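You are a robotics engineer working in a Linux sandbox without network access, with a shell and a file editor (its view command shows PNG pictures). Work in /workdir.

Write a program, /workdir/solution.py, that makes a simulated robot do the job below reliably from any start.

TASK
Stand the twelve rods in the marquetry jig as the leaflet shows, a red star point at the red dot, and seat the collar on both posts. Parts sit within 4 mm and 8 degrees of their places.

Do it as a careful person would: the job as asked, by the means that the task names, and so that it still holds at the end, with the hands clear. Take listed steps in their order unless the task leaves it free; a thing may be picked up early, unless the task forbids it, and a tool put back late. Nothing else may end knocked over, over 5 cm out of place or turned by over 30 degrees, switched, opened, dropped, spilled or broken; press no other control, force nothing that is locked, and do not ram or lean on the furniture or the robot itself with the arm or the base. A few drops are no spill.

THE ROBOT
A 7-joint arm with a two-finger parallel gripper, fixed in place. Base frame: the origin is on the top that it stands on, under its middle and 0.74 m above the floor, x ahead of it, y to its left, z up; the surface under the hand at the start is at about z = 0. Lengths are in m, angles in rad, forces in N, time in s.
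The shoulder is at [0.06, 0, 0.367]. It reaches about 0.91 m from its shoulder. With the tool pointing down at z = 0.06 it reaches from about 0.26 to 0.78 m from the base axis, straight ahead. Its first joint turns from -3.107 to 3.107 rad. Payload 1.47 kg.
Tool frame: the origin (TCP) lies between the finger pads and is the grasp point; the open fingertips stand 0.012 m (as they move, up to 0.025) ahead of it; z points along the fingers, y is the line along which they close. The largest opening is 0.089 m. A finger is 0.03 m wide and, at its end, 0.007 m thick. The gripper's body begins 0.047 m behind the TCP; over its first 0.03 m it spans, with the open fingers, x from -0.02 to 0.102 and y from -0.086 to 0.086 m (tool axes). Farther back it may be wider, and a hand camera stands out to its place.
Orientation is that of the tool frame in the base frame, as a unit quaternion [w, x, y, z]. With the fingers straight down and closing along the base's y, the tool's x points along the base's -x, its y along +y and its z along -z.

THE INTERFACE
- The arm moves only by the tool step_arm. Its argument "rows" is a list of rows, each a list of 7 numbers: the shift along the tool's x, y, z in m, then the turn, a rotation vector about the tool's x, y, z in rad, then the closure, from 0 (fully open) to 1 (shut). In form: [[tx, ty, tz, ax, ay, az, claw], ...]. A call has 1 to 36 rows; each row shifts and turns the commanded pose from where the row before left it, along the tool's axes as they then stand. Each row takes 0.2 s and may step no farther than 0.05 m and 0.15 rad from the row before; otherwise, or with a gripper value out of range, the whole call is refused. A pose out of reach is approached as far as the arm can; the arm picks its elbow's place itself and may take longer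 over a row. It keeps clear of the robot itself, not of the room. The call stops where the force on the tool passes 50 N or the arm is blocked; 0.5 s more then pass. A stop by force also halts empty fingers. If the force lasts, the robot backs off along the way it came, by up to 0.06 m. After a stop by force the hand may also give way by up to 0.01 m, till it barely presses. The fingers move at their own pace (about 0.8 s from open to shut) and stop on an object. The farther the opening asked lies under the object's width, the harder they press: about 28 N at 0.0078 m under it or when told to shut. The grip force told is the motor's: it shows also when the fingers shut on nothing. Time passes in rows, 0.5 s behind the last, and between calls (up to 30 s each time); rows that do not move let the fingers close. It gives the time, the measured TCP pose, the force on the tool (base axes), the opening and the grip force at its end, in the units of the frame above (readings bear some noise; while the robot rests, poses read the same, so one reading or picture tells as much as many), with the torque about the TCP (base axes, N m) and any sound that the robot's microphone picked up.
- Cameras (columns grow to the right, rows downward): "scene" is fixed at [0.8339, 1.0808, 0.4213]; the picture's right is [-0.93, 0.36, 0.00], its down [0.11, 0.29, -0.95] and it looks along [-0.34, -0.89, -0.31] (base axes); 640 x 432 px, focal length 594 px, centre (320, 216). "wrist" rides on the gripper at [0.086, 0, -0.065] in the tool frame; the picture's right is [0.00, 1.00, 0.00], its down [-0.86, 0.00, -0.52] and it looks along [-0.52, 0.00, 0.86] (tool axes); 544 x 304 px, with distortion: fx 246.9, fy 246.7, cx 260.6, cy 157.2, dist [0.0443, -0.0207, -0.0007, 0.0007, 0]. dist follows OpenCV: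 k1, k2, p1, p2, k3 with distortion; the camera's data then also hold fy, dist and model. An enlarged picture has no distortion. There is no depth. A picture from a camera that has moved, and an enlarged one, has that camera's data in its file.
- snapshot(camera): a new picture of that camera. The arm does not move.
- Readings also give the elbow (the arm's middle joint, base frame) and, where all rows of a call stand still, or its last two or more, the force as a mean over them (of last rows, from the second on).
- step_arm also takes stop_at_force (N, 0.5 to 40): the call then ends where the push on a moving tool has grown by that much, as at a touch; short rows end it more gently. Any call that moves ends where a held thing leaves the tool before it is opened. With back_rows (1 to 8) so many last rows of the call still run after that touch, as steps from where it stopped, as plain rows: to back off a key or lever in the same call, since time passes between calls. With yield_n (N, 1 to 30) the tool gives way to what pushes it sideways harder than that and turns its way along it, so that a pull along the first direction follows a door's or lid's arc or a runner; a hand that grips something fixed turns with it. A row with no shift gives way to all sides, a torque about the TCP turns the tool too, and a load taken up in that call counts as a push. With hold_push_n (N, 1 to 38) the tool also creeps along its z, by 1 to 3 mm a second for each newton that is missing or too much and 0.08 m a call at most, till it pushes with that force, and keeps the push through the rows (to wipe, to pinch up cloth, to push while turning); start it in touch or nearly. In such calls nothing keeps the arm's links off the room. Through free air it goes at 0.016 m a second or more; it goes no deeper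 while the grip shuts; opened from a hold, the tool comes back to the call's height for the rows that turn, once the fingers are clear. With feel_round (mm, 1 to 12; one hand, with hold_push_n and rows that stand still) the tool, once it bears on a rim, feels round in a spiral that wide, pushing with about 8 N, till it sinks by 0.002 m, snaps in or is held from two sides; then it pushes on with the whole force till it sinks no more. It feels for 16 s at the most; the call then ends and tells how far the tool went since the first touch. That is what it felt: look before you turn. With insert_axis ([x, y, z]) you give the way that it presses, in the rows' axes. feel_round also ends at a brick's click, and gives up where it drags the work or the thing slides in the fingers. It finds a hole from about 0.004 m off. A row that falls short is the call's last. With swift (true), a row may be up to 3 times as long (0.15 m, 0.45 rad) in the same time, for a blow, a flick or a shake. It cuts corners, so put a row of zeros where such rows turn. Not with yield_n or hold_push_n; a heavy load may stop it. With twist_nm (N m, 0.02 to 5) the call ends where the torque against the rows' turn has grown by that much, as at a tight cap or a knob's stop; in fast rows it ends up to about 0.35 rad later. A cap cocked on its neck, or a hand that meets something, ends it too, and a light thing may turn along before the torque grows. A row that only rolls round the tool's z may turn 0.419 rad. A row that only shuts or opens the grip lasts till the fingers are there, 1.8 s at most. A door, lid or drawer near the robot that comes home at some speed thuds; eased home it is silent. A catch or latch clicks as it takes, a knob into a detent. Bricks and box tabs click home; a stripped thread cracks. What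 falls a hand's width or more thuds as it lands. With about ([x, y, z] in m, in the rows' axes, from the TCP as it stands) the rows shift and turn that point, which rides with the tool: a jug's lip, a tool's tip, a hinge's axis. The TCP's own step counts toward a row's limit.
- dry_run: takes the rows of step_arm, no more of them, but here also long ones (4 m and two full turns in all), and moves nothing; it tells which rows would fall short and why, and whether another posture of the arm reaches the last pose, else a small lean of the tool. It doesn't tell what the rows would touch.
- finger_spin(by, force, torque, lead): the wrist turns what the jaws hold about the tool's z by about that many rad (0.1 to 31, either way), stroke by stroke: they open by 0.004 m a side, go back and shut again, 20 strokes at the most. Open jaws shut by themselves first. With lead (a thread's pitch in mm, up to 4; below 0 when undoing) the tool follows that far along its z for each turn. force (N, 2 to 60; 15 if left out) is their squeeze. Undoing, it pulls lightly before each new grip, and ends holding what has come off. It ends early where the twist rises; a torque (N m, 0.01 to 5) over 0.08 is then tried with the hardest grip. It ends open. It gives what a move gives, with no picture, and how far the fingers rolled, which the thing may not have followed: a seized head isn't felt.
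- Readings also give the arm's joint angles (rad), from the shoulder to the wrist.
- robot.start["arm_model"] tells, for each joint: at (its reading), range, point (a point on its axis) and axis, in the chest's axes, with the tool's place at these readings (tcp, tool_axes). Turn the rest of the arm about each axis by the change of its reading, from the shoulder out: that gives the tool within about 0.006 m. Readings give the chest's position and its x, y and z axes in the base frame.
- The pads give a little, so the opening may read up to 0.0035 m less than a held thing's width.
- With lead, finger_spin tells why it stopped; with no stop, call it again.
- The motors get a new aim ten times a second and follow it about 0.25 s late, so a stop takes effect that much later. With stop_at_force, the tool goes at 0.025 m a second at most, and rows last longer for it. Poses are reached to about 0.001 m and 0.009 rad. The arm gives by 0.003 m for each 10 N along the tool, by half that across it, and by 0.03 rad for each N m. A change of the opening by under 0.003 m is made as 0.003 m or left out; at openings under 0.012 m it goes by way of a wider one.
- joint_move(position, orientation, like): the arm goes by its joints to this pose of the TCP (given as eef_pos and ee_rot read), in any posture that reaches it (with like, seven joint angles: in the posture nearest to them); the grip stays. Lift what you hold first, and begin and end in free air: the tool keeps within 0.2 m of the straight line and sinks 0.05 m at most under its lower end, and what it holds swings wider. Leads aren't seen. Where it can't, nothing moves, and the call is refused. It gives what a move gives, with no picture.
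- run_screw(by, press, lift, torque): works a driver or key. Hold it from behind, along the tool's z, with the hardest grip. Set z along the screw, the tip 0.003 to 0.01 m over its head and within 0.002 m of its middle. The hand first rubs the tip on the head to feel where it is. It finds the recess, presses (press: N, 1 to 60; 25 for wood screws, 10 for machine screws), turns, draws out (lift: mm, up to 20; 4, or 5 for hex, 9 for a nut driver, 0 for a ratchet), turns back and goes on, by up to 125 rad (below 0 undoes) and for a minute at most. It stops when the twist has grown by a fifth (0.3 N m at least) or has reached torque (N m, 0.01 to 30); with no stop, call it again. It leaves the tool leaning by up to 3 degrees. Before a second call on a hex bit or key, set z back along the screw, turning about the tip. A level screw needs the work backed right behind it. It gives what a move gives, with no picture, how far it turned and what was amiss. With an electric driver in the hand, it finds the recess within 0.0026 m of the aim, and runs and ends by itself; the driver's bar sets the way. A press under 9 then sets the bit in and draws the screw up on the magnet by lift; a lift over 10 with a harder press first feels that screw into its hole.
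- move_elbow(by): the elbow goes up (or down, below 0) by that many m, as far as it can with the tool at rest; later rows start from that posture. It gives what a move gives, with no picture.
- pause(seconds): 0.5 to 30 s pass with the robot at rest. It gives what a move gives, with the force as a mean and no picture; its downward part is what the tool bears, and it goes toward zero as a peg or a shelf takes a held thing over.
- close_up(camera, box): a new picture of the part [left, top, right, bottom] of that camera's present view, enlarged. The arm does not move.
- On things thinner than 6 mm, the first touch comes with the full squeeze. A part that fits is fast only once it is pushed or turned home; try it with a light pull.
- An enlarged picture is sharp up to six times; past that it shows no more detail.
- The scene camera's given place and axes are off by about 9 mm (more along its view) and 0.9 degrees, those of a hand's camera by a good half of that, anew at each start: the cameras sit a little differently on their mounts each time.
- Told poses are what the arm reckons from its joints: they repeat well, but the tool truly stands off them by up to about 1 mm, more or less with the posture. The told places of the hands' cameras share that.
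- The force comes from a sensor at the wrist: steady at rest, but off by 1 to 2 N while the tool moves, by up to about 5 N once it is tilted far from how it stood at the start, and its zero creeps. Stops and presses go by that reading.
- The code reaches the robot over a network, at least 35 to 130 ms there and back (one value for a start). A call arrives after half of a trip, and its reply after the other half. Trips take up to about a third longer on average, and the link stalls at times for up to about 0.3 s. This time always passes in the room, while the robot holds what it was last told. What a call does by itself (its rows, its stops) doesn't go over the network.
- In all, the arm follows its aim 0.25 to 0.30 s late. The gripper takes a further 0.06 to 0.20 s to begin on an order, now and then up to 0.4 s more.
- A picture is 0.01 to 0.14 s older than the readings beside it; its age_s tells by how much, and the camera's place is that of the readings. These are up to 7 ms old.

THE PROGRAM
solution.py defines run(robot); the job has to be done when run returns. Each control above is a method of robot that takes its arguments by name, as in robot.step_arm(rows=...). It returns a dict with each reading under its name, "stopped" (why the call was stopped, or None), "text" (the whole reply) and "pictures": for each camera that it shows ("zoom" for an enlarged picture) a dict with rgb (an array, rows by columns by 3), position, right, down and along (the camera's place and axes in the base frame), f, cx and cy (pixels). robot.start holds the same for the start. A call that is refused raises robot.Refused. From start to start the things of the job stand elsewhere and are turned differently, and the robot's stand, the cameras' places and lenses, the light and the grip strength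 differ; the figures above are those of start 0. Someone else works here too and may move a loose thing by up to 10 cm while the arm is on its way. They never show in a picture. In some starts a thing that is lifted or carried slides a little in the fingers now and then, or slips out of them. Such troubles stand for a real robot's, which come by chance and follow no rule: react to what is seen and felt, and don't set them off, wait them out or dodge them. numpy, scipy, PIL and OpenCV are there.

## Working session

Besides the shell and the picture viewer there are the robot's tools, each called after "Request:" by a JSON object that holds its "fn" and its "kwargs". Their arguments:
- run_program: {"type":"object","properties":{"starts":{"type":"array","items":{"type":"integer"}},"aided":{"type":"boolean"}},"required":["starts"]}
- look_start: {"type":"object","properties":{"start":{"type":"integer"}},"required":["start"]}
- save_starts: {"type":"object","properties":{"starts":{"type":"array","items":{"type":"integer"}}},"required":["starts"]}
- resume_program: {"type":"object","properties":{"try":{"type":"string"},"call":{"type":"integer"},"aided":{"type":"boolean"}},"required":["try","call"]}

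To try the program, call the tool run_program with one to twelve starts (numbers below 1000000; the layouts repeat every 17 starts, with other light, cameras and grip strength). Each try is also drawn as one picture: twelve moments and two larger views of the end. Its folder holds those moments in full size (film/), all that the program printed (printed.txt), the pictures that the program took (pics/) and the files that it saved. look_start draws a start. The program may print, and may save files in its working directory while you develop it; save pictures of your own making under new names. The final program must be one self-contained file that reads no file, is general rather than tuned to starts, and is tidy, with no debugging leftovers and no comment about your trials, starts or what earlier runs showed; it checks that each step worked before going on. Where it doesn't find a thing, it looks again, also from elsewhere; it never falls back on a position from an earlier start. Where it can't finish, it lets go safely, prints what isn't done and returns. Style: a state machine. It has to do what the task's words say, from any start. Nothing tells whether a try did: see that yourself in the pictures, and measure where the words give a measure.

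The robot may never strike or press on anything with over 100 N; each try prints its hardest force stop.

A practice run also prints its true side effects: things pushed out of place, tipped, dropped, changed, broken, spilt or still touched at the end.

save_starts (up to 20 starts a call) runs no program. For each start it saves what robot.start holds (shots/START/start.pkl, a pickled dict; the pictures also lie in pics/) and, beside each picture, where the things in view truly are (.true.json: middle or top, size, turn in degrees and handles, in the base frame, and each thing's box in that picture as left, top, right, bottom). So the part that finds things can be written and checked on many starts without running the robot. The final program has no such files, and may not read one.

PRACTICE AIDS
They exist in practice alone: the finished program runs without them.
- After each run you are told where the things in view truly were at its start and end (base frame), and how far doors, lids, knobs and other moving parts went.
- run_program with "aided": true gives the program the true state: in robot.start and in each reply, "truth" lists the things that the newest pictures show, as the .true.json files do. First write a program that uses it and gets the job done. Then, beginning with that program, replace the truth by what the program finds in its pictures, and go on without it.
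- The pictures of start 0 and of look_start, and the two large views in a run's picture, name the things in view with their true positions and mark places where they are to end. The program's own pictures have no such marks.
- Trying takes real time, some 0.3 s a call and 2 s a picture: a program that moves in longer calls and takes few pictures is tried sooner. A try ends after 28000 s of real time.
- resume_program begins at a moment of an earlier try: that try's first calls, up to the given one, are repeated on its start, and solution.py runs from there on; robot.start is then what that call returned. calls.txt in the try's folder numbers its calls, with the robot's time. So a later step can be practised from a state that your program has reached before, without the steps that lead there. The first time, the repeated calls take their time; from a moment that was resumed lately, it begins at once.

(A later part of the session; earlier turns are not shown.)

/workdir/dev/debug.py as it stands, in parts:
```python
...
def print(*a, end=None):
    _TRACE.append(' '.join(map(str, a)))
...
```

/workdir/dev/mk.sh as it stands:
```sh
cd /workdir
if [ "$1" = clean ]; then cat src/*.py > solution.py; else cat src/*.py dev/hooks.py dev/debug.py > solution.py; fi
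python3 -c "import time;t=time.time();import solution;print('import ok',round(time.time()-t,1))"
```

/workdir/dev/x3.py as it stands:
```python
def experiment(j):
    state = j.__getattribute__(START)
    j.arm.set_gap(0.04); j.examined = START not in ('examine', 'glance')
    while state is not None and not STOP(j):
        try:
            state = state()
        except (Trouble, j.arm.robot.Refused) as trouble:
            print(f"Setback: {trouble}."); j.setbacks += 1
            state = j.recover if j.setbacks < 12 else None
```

Request:
{"fn": "run_program", "kwargs": {"starts": [1015,1016,1017,1018,1019]}}

```text
start 1015: the program ran to its end; ended at 966 s after 704 calls; force stops 0; side effects: none; picture: runs/048_start1015/film.png
truly, at the start (base frame, m): red marquetry rod middle [0.07, 0.442, 0.025], turned -128.0 degrees; yellow marquetry rod middle [0.171, 0.101, 0.025], turned 61.0 degrees; red marquetry rod middle [0.513, 0.602, 0.025], turned -76.0 degrees; yellow marquetry rod middle [0.2, 0.773, 0.025], turned 25.0 degrees; red marquetry rod middle [0.423, 0.273, 0.025], turned -63.0 degrees; yellow marquetry rod middle [0.246, -0.037, 0.025], turned -122.0 degrees; brown marquetry rod middle [0.282, 0.586, 0.025], turned -123.0 degrees; brown marquetry rod middle [0.249, 0.504, 0.025], turned -6.0 degrees; brown marquetry rod middle [0.335, 0.686, 0.025], turned 113.0 degrees; brown marquetry rod middle [0.254, 0.212, 0.025], turned 101.0 degrees; brown marquetry rod middle [0.173, 0.033, 0.025], turned -55.0 degrees; brown marquetry rod middle [0.305, 0.107, 0.025], turned 54.0 degrees; clamping collar middle [0.413, 0.031, 0.007], turned -90.0 degrees; leaflet middle [0.597, 0.305, 0.133], turned -90.0 degrees
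truly, at the end (base frame, m): red marquetry rod middle [0.277, 0.328, 0.037], turned 120.0 degrees; yellow marquetry rod middle [0.254, 0.371, 0.037], turned 120.0 degrees; red marquetry rod middle [0.278, 0.372, 0.037], turned -122.0 degrees; yellow marquetry rod middle [0.289, 0.349, 0.037], turned 1.0 degrees; red marquetry rod middle [0.241, 0.351, 0.037], turned 0.0 degrees; yellow marquetry rod middle [0.253, 0.33, 0.037], turned -120.0 degrees; brown marquetry rod middle [0.265, 0.307, 0.037], turned 0.0 degrees; brown marquetry rod middle [0.301, 0.329, 0.037], turned -120.0 degrees; brown marquetry rod middle [0.228, 0.33, 0.037], turned 120.0 degrees; brown marquetry rod middle [0.302, 0.371, 0.037], turned 119.0 degrees; brown marquetry rod middle [0.229, 0.371, 0.037], turned -120.0 degrees; brown marquetry rod middle [0.265, 0.392, 0.037], turned 180.0 degrees; clamping collar middle [0.265, 0.35, 0.045], turned -90.0 degrees; leaflet middle [0.597, 0.305, 0.133], turned -90.0 degrees
Setback: the part does not go in.
Done: twelve rods stand in the jig and the collar is seated.

start 1016: the program ran to its end; ended at 679 s after 526 calls; force stops 0; side effects: none; picture: runs/048_start1016/film.png
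truly, at the start (base frame, m): red marquetry rod middle [0.354, -0.11, 0.025], turned -117.0 degrees; yellow marquetry rod middle [0.201, -0.116, 0.025], turned 108.0 degrees; red marquetry rod middle [0.572, -0.398, 0.025], turned -168.0 degrees; yellow marquetry rod middle [0.707, -0.235, 0.025], turned 76.0 degrees; red marquetry rod middle [0.298, -0.364, 0.025], turned -110.0 degrees; yellow marquetry rod middle [0.111, -0.266, 0.025], turned 131.0 degrees; brown marquetry rod middle [0.524, -0.194, 0.025], turned 130.0 degrees; brown marquetry rod middle [0.45, -0.36, 0.025], turned 156.0 degrees; brown marquetry rod middle [0.672, -0.381, 0.025], turned 85.0 degrees; brown marquetry rod middle [0.204, -0.244, 0.025], turned 141.0 degrees; brown marquetry rod middle [0.003, -0.212, 0.025], turned -151.0 degrees; brown marquetry rod middle [0.194, -0.395, 0.025], turned 141.0 degrees; clamping collar middle [0.029, -0.421, 0.007], turned -173.0 degrees; leaflet middle [0.409, -0.555, 0.133], turned 178.0 degrees
truly, at the end (base frame, m): red marquetry rod middle [0.328, -0.278, 0.037], turned 30.0 degrees; yellow marquetry rod middle [0.349, -0.288, 0.037], turned -90.0 degrees; red marquetry rod middle [0.371, -0.277, 0.037], turned 150.0 degrees; yellow marquetry rod middle [0.331, -0.253, 0.037], turned 150.0 degrees; red marquetry rod middle [0.35, -0.24, 0.037], turned -91.0 degrees; yellow marquetry rod middle [0.37, -0.253, 0.037], turned 29.0 degrees; brown marquetry rod middle [0.308, -0.264, 0.037], turned 90.0 degrees; brown marquetry rod middle [0.371, -0.301, 0.037], turned 30.0 degrees; brown marquetry rod middle [0.371, -0.229, 0.037], turned 149.0 degrees; brown marquetry rod middle [0.329, -0.302, 0.037], turned 150.0 degrees; brown marquetry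 rod middle [0.329, -0.228, 0.037], turned -150.0 degrees; brown marquetry rod middle [0.392, -0.265, 0.037], turned 90.0 degrees; clamping collar middle [0.351, -0.265, 0.045], turned 180.0 degrees; leaflet middle [0.409, -0.555, 0.133], turned 178.0 degrees
Done: twelve rods stand in the jig and the collar is seated.

start 1017: the program ran to its end; ended at 687 s after 529 calls; force stops 0; side effects: none; picture: runs/048_start1017/film.png
truly, at the start (base frame, m): red marquetry rod middle [0.455, 0.331, 0.025], turned 104.0 degrees; yellow marquetry rod middle [0.293, -0.037, 0.025], turned -153.0 degrees; red marquetry rod middle [0.697, 0.057, 0.025], turned -50.0 degrees; yellow marquetry rod middle [0.641, 0.272, 0.025], turned 115.0 degrees; red marquetry rod middle [0.537, -0.027, 0.025], turned 37.0 degrees; yellow marquetry rod middle [0.374, -0.072, 0.025], turned -145.0 degrees; brown marquetry rod middle [0.551, 0.383, 0.025], turned -139.0 degrees; brown marquetry rod middle [0.639, 0.103, 0.025], turned -88.0 degrees; brown marquetry rod middle [0.777, 0.274, 0.025], turned 46.0 degrees; brown marquetry rod middle [0.304, 0.158, 0.025], turned -167.0 degrees; brown marquetry rod middle [0.216, -0.073, 0.025], turned -135.0 degrees; brown marquetry rod middle [0.492, -0.072, 0.025], turned -137.0 degrees; clamping collar middle [0.398, -0.193, 0.007], turned -138.0 degrees; leaflet middle [0.703, -0.144, 0.133], turned -137.0 degrees
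truly, at the end (base frame, m): red marquetry rod middle [0.53, 0.138, 0.037], turned 14.0 degrees; yellow marquetry rod middle [0.523, 0.113, 0.037], turned 135.0 degrees; red marquetry rod middle [0.499, 0.106, 0.037], turned 75.0 degrees; yellow marquetry rod middle [0.512, 0.153, 0.037], turned 74.0 degrees; red marquetry rod middle [0.488, 0.148, 0.037], turned 135.0 degrees; yellow marquetry rod middle [0.481, 0.125, 0.037], turned 15.0 degrees; brown marquetry rod middle [0.535, 0.161, 0.037], turned -44.0 degrees; brown marquetry rod middle [0.546, 0.12, 0.037], turned -105.0 degrees; brown marquetry rod middle [0.494, 0.171, 0.037], turned -165.0 degrees; brown marquetry rod middle [0.516, 0.09, 0.037], turned 15.0 degrees; brown marquetry rod middle [0.465, 0.142, 0.037], turned -105.0 degrees; brown marquetry rod middle [0.475, 0.101, 0.037], turned -45.0 degrees; clamping collar middle [0.506, 0.131, 0.045], turned -135.0 degrees; leaflet middle [0.703, -0.144, 0.133], turned -137.0 degrees
Done: twelve rods stand in the jig and the collar is seated.

start 1018: the program ran to its end; ended at 810 s after 616 calls; force stops 0; side effects: none; picture: runs/048_start1018/film.png
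truly, at the start (base frame, m): red marquetry rod middle [0.265, -0.352, 0.025], turned 34.0 degrees; yellow marquetry rod middle [0.596, -0.407, 0.025], turned 157.0 degrees; red marquetry rod middle [0.159, -0.153, 0.025], turned -123.0 degrees; yellow marquetry rod middle [0.141, -0.349, 0.025], turned 151.0 degrees; red marquetry rod middle [0.547, -0.046, 0.025], turned -3.0 degrees; yellow marquetry rod middle [0.84, -0.236, 0.025], turned -6.0 degrees; brown marquetry rod middle [0.301, -0.41, 0.025], turned 4.0 degrees; brown marquetry rod middle [0.345, -0.221, 0.025], turned -155.0 degrees; brown marquetry rod middle [0.201, 0.001, 0.025], turned -113.0 degrees; brown marquetry rod middle [0.611, -0.333, 0.025], turned -113.0 degrees; brown marquetry rod middle [0.765, -0.221, 0.025], turned 16.0 degrees; brown marquetry rod middle [0.653, -0.177, 0.025], turned -14.0 degrees; clamping collar middle [0.779, -0.012, 0.007], turned 19.0 degrees; leaflet middle [0.415, 0.156, 0.133], turned 1.0 degrees
truly, at the end (base frame, m): red marquetry rod middle [0.523, -0.172, 0.037], turned 30.0 degrees; yellow marquetry rod middle [0.479, -0.197, 0.037], turned -150.0 degrees; red marquetry rod middle [0.479, -0.172, 0.037], turned -30.0 degrees; yellow marquetry rod middle [0.521, -0.197, 0.037], turned 149.0 degrees; red marquetry rod middle [0.5, -0.209, 0.037], turned -90.0 degrees; yellow marquetry rod middle [0.501, -0.162, 0.037], turned 89.0 degrees; brown marquetry rod middle [0.458, -0.186, 0.037], turned 90.0 degrees; brown marquetry rod middle [0.521, -0.148, 0.037], turned 150.0 degrees; brown marquetry rod middle [0.521, -0.222, 0.037], turned 30.0 degrees; brown marquetry rod middle [0.542, -0.185, 0.037], turned 89.0 degrees; brown marquetry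 rod middle [0.479, -0.221, 0.037], turned -30.0 degrees; brown marquetry rod middle [0.48, -0.148, 0.037], turned -150.0 degrees; clamping collar middle [0.501, -0.185, 0.045], turned -180.0 degrees; leaflet middle [0.415, 0.156, 0.133], turned 1.0 degrees
Setback: the part slipped out.
Done: twelve rods stand in the jig and the collar is seated.

start 1019: the program ran to its end; ended at 923 s after 635 calls; force stops 0; side effects: none; picture: runs/048_start1019/film.png
truly, at the start (base frame, m): red marquetry rod middle [0.484, -0.247, 0.025], turned -115.0 degrees; yellow marquetry rod middle [0.243, -0.019, 0.025], turned -125.0 degrees; red marquetry rod middle [0.407, -0.354, 0.025], turned -34.0 degrees; yellow marquetry rod middle [0.775, -0.27, 0.025], turned 140.0 degrees; red marquetry rod middle [0.226, -0.368, 0.025], turned 151.0 degrees; yellow marquetry rod middle [0.015, -0.22, 0.025], turned 146.0 degrees; brown marquetry rod middle [0.627, -0.139, 0.025], turned -57.0 degrees; brown marquetry rod middle [0.392, -0.442, 0.025], turned 4.0 degrees; brown marquetry rod middle [0.601, -0.443, 0.025], turned 117.0 degrees; brown marquetry rod middle [0.216, -0.113, 0.025], turned 145.0 degrees; brown marquetry rod middle [0.138, -0.23, 0.025], turned -176.0 degrees; brown marquetry rod middle [0.086, -0.283, 0.025], turned 166.0 degrees; clamping collar middle [0.051, -0.42, 0.007], turned 177.0 degrees; leaflet middle [0.3, -0.6, 0.133], turned 179.0 degrees
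truly, at the end (base frame, m): red marquetry rod middle [0.327, -0.278, 0.037], turned 30.0 degrees; yellow marquetry rod middle [0.369, -0.254, 0.037], turned -150.0 degrees; red marquetry rod middle [0.35, -0.24, 0.037], turned -90.0 degrees; yellow marquetry rod middle [0.349, -0.288, 0.037], turned -90.0 degrees; red marquetry rod middle [0.37, -0.277, 0.037], turned -30.0 degrees; yellow marquetry rod middle [0.329, -0.254, 0.037], turned 150.0 degrees; brown marquetry rod middle [0.307, -0.265, 0.037], turned 90.0 degrees; brown marquetry rod middle [0.37, -0.302, 0.037], turned 30.0 degrees; brown marquetry rod middle [0.391, -0.265, 0.037], turned 90.0 degrees; brown marquetry rod middle [0.37, -0.229, 0.037], turned -30.0 degrees; brown marquetry rod middle [0.328, -0.23, 0.037], turned 30.0 degrees; brown marquetry rod middle [0.328, -0.302, 0.037], turned 150.0 degrees; clamping collar middle [0.349, -0.265, 0.045], turned 180.0 degrees; leaflet middle [0.3, -0.6, 0.133], turned 179.0 degrees
Setback: the held thing left the tool; the commanded pose is now the measured one.
Done: twelve rods stand in the jig and the collar is seated.
```

```bash
cd /workdir && python3 dev/ends.py 048; cat dev/ends.py; ls runs/048_start1015 runs/048_start1015/film; cat runs/048_start1015/printed.txt; for d in runs/046_* runs/048_*; do echo $d; cat $d/printed.txt; done
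```

```text
"""montage of the last look (of three) in which the red dots show best"""
import sys,glob,cv2,numpy as np
ims=[]
for d in sorted(glob.glob(f'/workdir/runs/{sys.argv[1]}_*')):
    fs=sorted(glob.glob(d+'/pics/*.png'),key=lambda f:int(f.split('/')[-1].split('_')[0]))[-3:]
    def dot(f):
        im=cv2.imread(f).astype(int);b,g,r=im.transpose(2,0,1);m=np.uint8((r>2.6*g)&(r>120)&(b>0.75*g))
        return m.sum()
    im=cv2.imread(max(fs,key=dot));h,w=im.shape[:2]
    im=im[:,w//2-200:w//2+200].copy();cv2.putText(im,d.split('start')[1],(4,18),0,0.6,(255,255,0),2);ims.append(cv2.resize(im,(400,306)))
while len(ims)%4: ims.append(ims[0]*0)
cv2.imwrite('/workdir/dev/z.png',np.vstack([np.hstack(ims[i:i+4]) for i in range(0,len(ims),4)]))
runs/048_start1015:
calls.txt
film
film.png
pics
printed.txt
solution.py

runs/048_start1015/film:
00_0s.png
01_35s.png
02_76s.png
03_114s.png
04_160s.png
05_223s.png
06_348s.png
07_477s.png
08_618s.png
09_729s.png
10_854s.png
11_966s.png
Setback: the part does not go in.
Done: twelve rods stand in the jig and the collar is seated.
runs/046_start1003
Setback: the held thing left the tool; the commanded pose is now the measured one.
Done: twelve rods stand in the jig and the collar is seated.
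runs/046_start1004
Done: twelve rods stand in the jig and the collar is seated.
runs/046_start1005
Done: twelve rods stand in the jig and the collar is seated.
runs/046_start1006
Done: twelve rods stand in the jig and the collar is seated.
runs/046_start1007
Setback: the held thing left the tool; the commanded pose is now the measured one.
Setback: the part slipped out.
Setback: the held thing left the tool; the commanded pose is now the measured one.
Setback: the part slipped out.
Setback: the held thing left the tool; the commanded pose is now the measured one.
Setback: the part slipped out.
Setback: the part slipped out.
Done: twelve rods stand in the jig and the collar is seated.
runs/046_start1008
Done: twelve rods stand in the jig and the collar is seated.
runs/046_start1009
Done: twelve rods stand in the jig and the collar is seated.
runs/046_start1010
Setback: no brown rod is in sight and within reach.
Done: twelve rods stand in the jig and the collar is seated.
runs/046_start1011
Done: twelve rods stand in the jig and the collar is seated.
runs/046_start1012
Done: twelve rods stand in the jig and the collar is seated.
runs/046_start1013
Setback: the held thing left the tool; the commanded pose is now the measured one.
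Setback: the part slipped out.
Setback: the part slipped out.
Done: twelve rods stand in the jig and the collar is seated.
runs/046_start1014
Done: twelve rods stand in the jig and the collar is seated.
runs/048_start1015
Setback: the part does not go in.
Done: twelve rods stand in the jig and the collar is seated.
runs/048_start1016
Done: twelve rods stand in the jig and the collar is seated.
runs/048_start1017
Done: twelve rods stand in the jig and the collar is seated.
runs/048_start1018
Setback: the part slipped out.
Done: twelve rods stand in the jig and the collar is seated.
runs/048_start1019
Setback: the held thing left the tool; the commanded pose is now the measured one.
Done: twelve rods stand in the jig and the collar is seated.
```

View /workdir/dev/z.png

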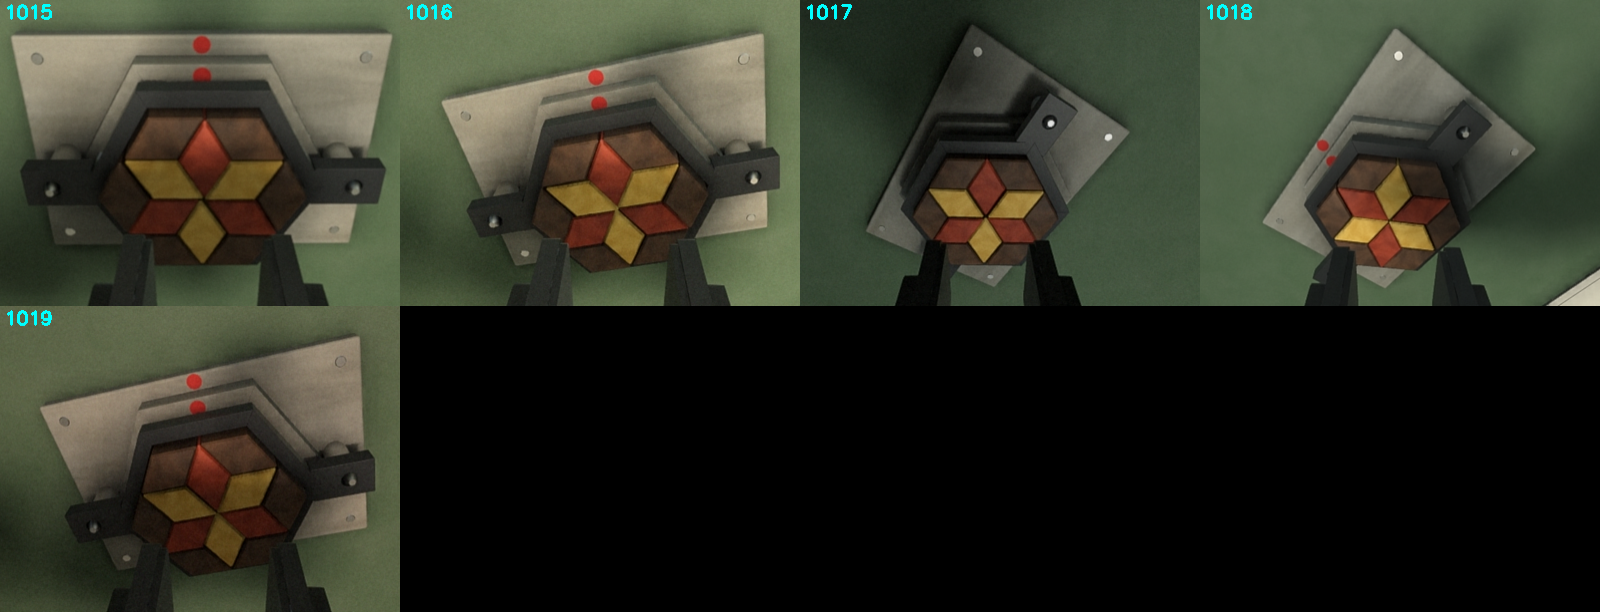

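```bash
cd /workdir && python3 - <<'E'
import glob,cv2,numpy as np
rows=[]
for s in (1017,1018):
    fs=sorted(glob.glob(f'runs/048_start{s}/pics/*.png'),key=lambda f:int(f.split('/')[-1].split('_')[0]))[-3:]
    rows.append(np.hstack([cv2.resize(cv2.imread(f),(544,304)) for f in fs]))
cv2.imwrite('dev/z2.png',np.vstack(rows))
E
cat dev/res.sh; head -5 runs/048_start1015/calls.txt; grep -n -i "stop" runs/048_start1015/calls.txt | head -30; grep -n "SLOTS" -A12 src/*.py | sed -n 1,50p
```

```text
# sh dev/res.sh RUN LOGIDX START 'stop expression'
cd /workdir; sh dev/mk.sh >/dev/null; python3 dev/mkres.py $1 $2 dev/x3.py; echo "START = '$3'
STOP = lambda j: $4" >> solution.py
1 1.2 s step_arm
2 2.6 s joint_move
3 2.7 s close_up
4 5.3 s joint_move
5 5.4 s close_up
src/70_bench.py:13:SLOTS = ([rod_slot(BROWN, degrees) for degrees in (300, 240, 180, 0, 60, 120)]
src/70_bench.py-14-         + [rod_slot(RED, degrees) for degrees in (90, 210, 330)]
src/70_bench.py-15-         + [rod_slot(YELLOW, degrees) for degrees in (30, 150, 270)]
src/70_bench.py-16-         + [(BLACK, frame((0, 0, COLLAR_SEAT)))])
src/70_bench.py:17:COLLAR_SLOT = len(SLOTS) - 1
src/70_bench.py-18-PROUD, ADRIFT = 4.2 * MM, 1.3 * MM
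src/70_bench.py-19-
src/70_bench.py-20-
src/70_bench.py-21-class Bench:
src/70_bench.py-22-    """What is known of the table and the things on it."""
src/70_bench.py-23-
src/70_bench.py-24-    def __init__(self, kinematics, mat, jig, leaflet):
src/70_bench.py-25-        self.kinematics, self.mat = kinematics, mat
src/70_bench.py-26-        self.jig, self.leaflet = Part(JIG, GREY, jig), Part(LEAFLET, GREY, leaflet)
src/70_bench.py-27-        self.stand = Part(STAND, BLACK, np.eye(4))
src/70_bench.py-28-        self.loose, self.seated, self.adrift, self.shunned = [], {}, {}, []
src/70_bench.py-29-        self.ever_filled, self.spots = set(), None
--
src/70_bench.py:42:        return next((slot for slot in range(len(SLOTS)) if slot not in self.seated), None)
src/70_bench.py-43-
src/70_bench.py-44-    def missing(self, colour):
src/70_bench.py-45-        known = sum(part.colour == colour for part in [*self.loose, *self.seated.values()])
src/70_bench.py:46:        return sum(wanted == colour for wanted, _ in SLOTS) - known
src/70_bench.py-47-
src/70_bench.py-48-    def complete(self):
src/70_bench.py:49:        return len(self.loose) + len(self.seated) == len(SLOTS)
src/70_bench.py-50-
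src/70_bench.py-51-    def home(self, slot):
src/70_bench.py:52:        return self.jig.pose @ SLOTS[slot][1]
src/70_bench.py-53-
src/70_bench.py-54-    def at_home(self, slot, rise=0.0):
src/70_bench.py:55:        return Part(COLLAR if slot == COLLAR_SLOT else ROD, SLOTS[slot][0], raised(self.home(slot), rise))
src/70_bench.py-56-
src/70_bench.py-57-    def is_home(self, part, slot):
src/70_bench.py-58-        return np.allclose(part.pose, self.home(slot))
src/70_bench.py-59-
src/70_bench.py-60-    def unseat(self, part):
src/70_bench.py-61-        """Count a part among the loose ones, if it was in the jig."""
src/70_bench.py-62-        for slot in [slot for slot, seated in self.seated.items() if seated is part]:
src/70_bench.py-63-            self.loose.append(self.seated.pop(slot))
src/70_bench.py-64-
src/70_bench.py-65-    def beside_jig(self, points):
src/70_bench.py-66-        """How far points lie outside the jig's plate."""
src/70_bench.py-67-        return np.max(np.abs(carry(inverse(self.jig.pose), points)[..., :2]) - PLATE.max(0) * MM, axis=-1)
--
src/70_bench.py:197:            for slot, (colour, _) in enumerate(SLOTS):
src/70_bench.py-198-                part = slot not in self.seated and self.missing(colour) > 0 and self.confirm(views, slot)
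src/70_bench.py-199-                if part and (slot in self.ever_filled or self.is_home(part, slot)):
src/70_bench.py-200-                    self.seated[slot] = part
src/70_bench.py-201-            if not self.seek_stray(views, self.jig.pose[:2, 3]):
```

View /workdir/dev/z2.png

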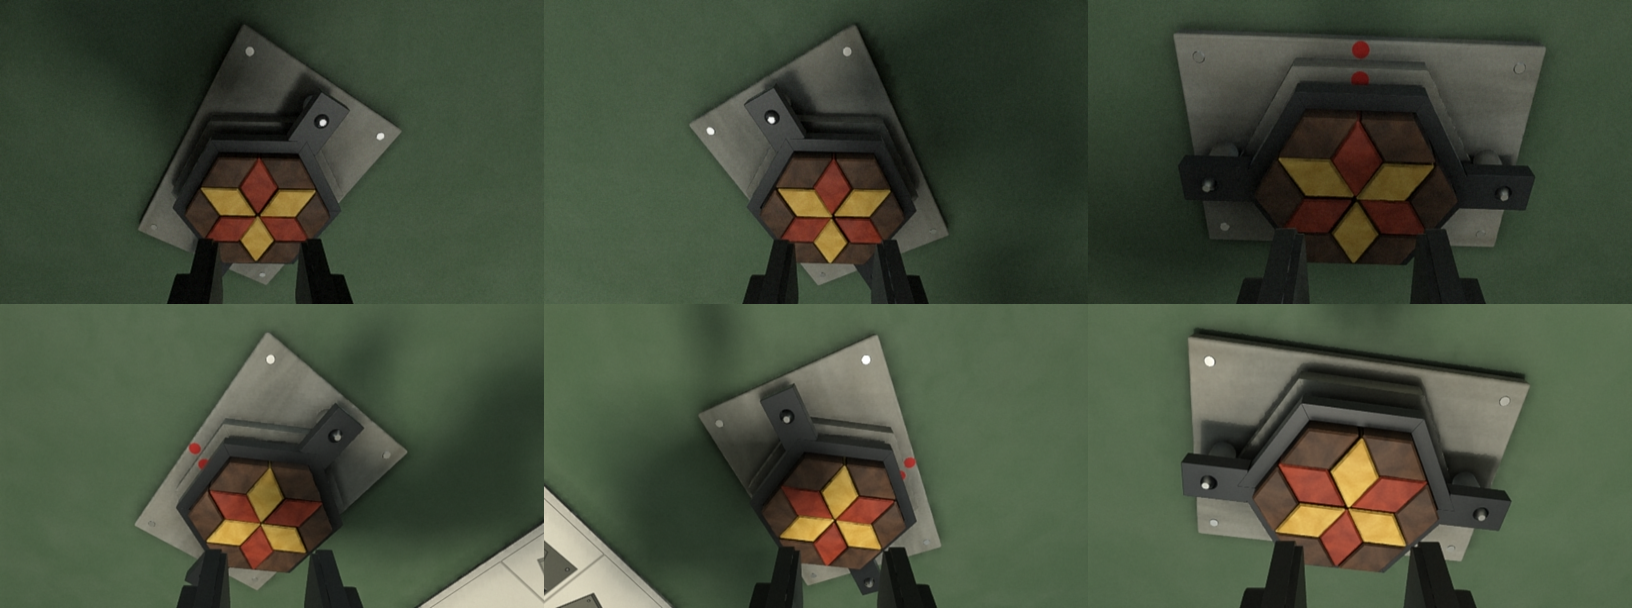

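View /workdir/runs/048_start1015/film.png

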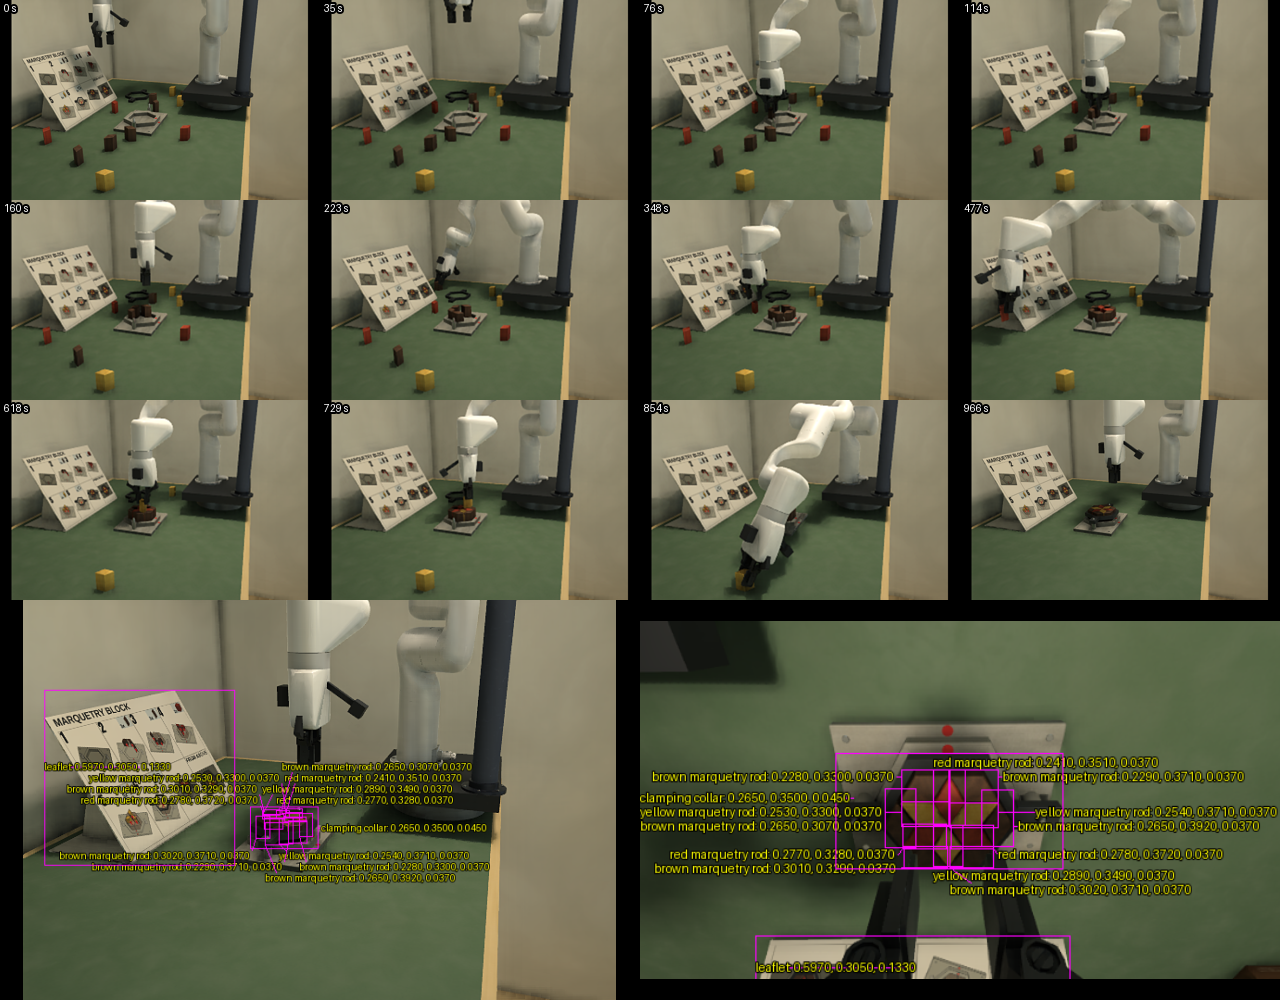

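```bash
cd /workdir && python3 - <<'E'
import numpy as np
D={1015:((0.265,0.35,-90),[(0.277,0.328,120),(0.254,0.371,120),(0.278,0.372,-122),(0.289,0.349,1),(0.241,0.351,0),(0.253,0.33,-120)],[(0.265,0.307,0),(0.301,0.329,-120),(0.228,0.33,120),(0.302,0.371,119),(0.229,0.371,-120),(0.265,0.392,180)]),
1016:((0.35,-0.265,180),[(0.328,-0.278,30),(0.349,-0.288,-90),(0.371,-0.277,150),(0.331,-0.253,150),(0.35,-0.24,-91),(0.37,-0.253,29)],[(0.308,-0.264,90),(0.371,-0.301,30),(0.371,-0.229,149),(0.329,-0.302,150),(0.329,-0.228,-150),(0.392,-0.265,90)]),
1017:((0.505,0.131,-135),[(0.53,0.138,14),(0.523,0.113,135),(0.499,0.106,75),(0.512,0.153,74),(0.488,0.148,135),(0.481,0.125,15)],[(0.535,0.161,-44),(0.546,0.12,-105),(0.494,0.171,-165),(0.516,0.09,15),(0.465,0.142,-105),(0.475,0.101,-45)]),
1018:((0.5,-0.185,180),[(0.523,-0.172,30),(0.479,-0.197,-150),(0.479,-0.172,-30),(0.521,-0.197,149),(0.5,-0.209,-90),(0.501,-0.162,89)],[(0.458,-0.186,90),(0.521,-0.148,150),(0.521,-0.222,30),(0.542,-0.185,89),(0.479,-0.221,-30),(0.48,-0.148,-150)]),
1019:((0.349,-0.265,180),[(0.327,-0.278,30),(0.369,-0.254,-150),(0.35,-0.24,-90),(0.349,-0.288,-90),(0.37,-0.277,-30),(0.329,-0.254,150)],[(0.307,-0.265,90),(0.37,-0.302,30),(0.391,-0.265,90),(0.37,-0.229,-30),(0.328,-0.23,30),(0.328,-0.302,150)])}
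for s,(c,star,br) in D.items():
    mid=np.mean([p[:2] for p in br],0);w=a=0
    for ps,r,off,t in((star,0.02425,30,0),(br,0.042,0,90)):
        for x,y,yaw in ps:
            an=np.radians(c[2]+off+60*np.arange(6));P=mid+r*np.c_[np.cos(an),np.sin(an)];d=np.hypot(*(P-(x,y)).T);k=d.argmin()
            w=max(w,d[k]);a=max(a,abs((yaw-np.degrees(an[k])-t+90)%180-90))
    print(s,round(w*1000,1),'mm',round(a,1),'deg')
E
python3 - <<'E'
import glob,cv2,numpy as np
calls={int(l.split()[0]):float(l.split()[1]) for l in open('/workdir/runs/048_start1015/calls.txt')}
fs=sorted(glob.glob('/workdir/runs/048_start1015/pics/*.png'),key=lambda f:int(f.split('/')[-1].split('_')[0]))
ts=[float(l.split()[1]) for l in open('/workdir/runs/048_start1015/calls.txt') if 'close_up' in l or 'snapshot' in l]
print(len(fs),len(ts),fs[:3])
fs=fs[-len(ts):]
ims=[]
for f,t in zip(fs,ts):
    if 595<t<760:
        im=cv2.resize(cv2.imread(f),(400,225));cv2.putText(im,f'{t:.0f}',(4,18),0,0.6,(255,255,0),2);ims.append(im)
while len(ims)%4: ims.append(ims[0]*0)
cv2.imwrite('/workdir/dev/z2.png',np.vstack([np.hstack(ims[i:i+4]) for i in range(0,len(ims),4)]))
E
cmp solution.py runs/048_start1015/solution.py && cmp solution.py runs/046_start1003/solution.py && echo identical; grep -n -E "open\(|imwrite|truth|pickle|np\.save|np\.load" solution.py; grep -n "^import\|^from" solution.py
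```

```text
1015 1.3 mm 2.0 deg
1016 2.0 mm 1.0 deg
1017 1.7 mm 1.0 deg
1018 2.0 mm 1.0 deg
1019 1.8 mm 0.0 deg
151 149 ['/workdir/runs/048_start1015/pics/000_scene.png', '/workdir/runs/048_start1015/pics/000_wrist.png', '/workdir/runs/048_start1015/pics/003_zoom.png']
identical
6:from dataclasses import dataclass
7:from functools import cached_property
8:from itertools import islice, product
10:import cv2
11:import numpy as np
12:from scipy.ndimage import map_coordinates, uniform_filter
13:from scipy.spatial import ConvexHull, cKDTree
14:from scipy.spatial.distance import cdist
15:from scipy.spatial.transform import Rotation
```

View /workdir/dev/z2.png

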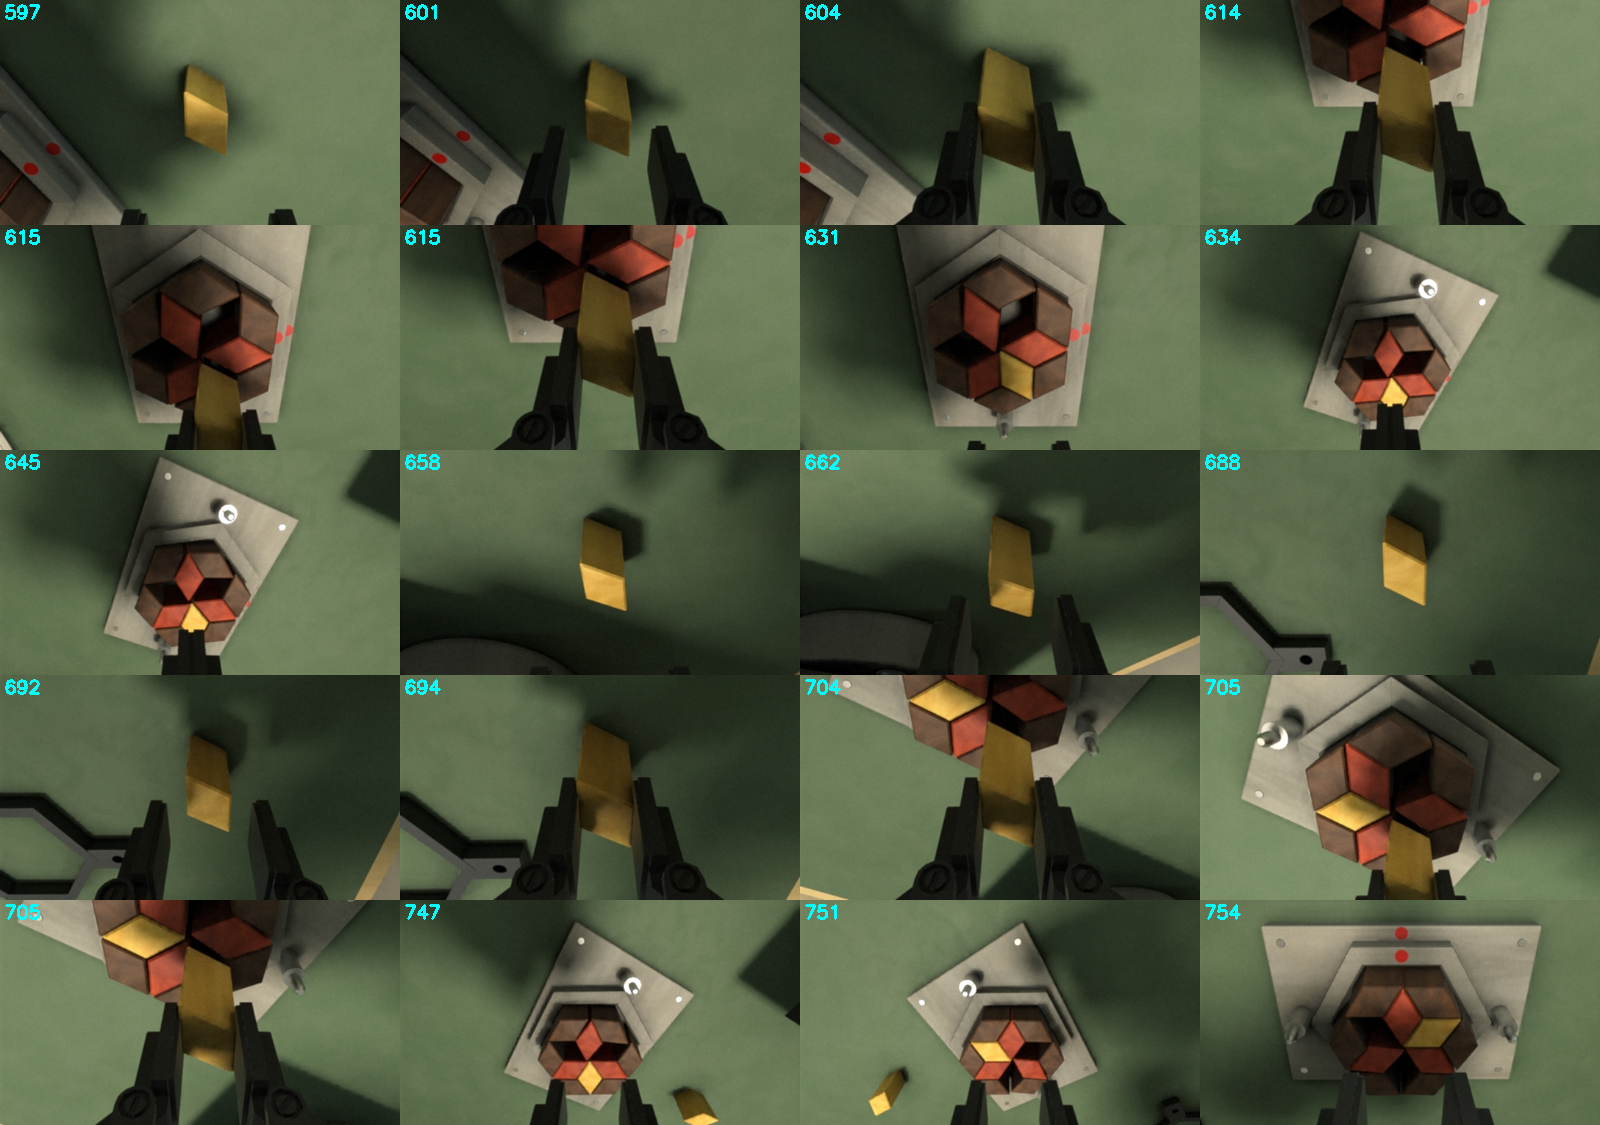

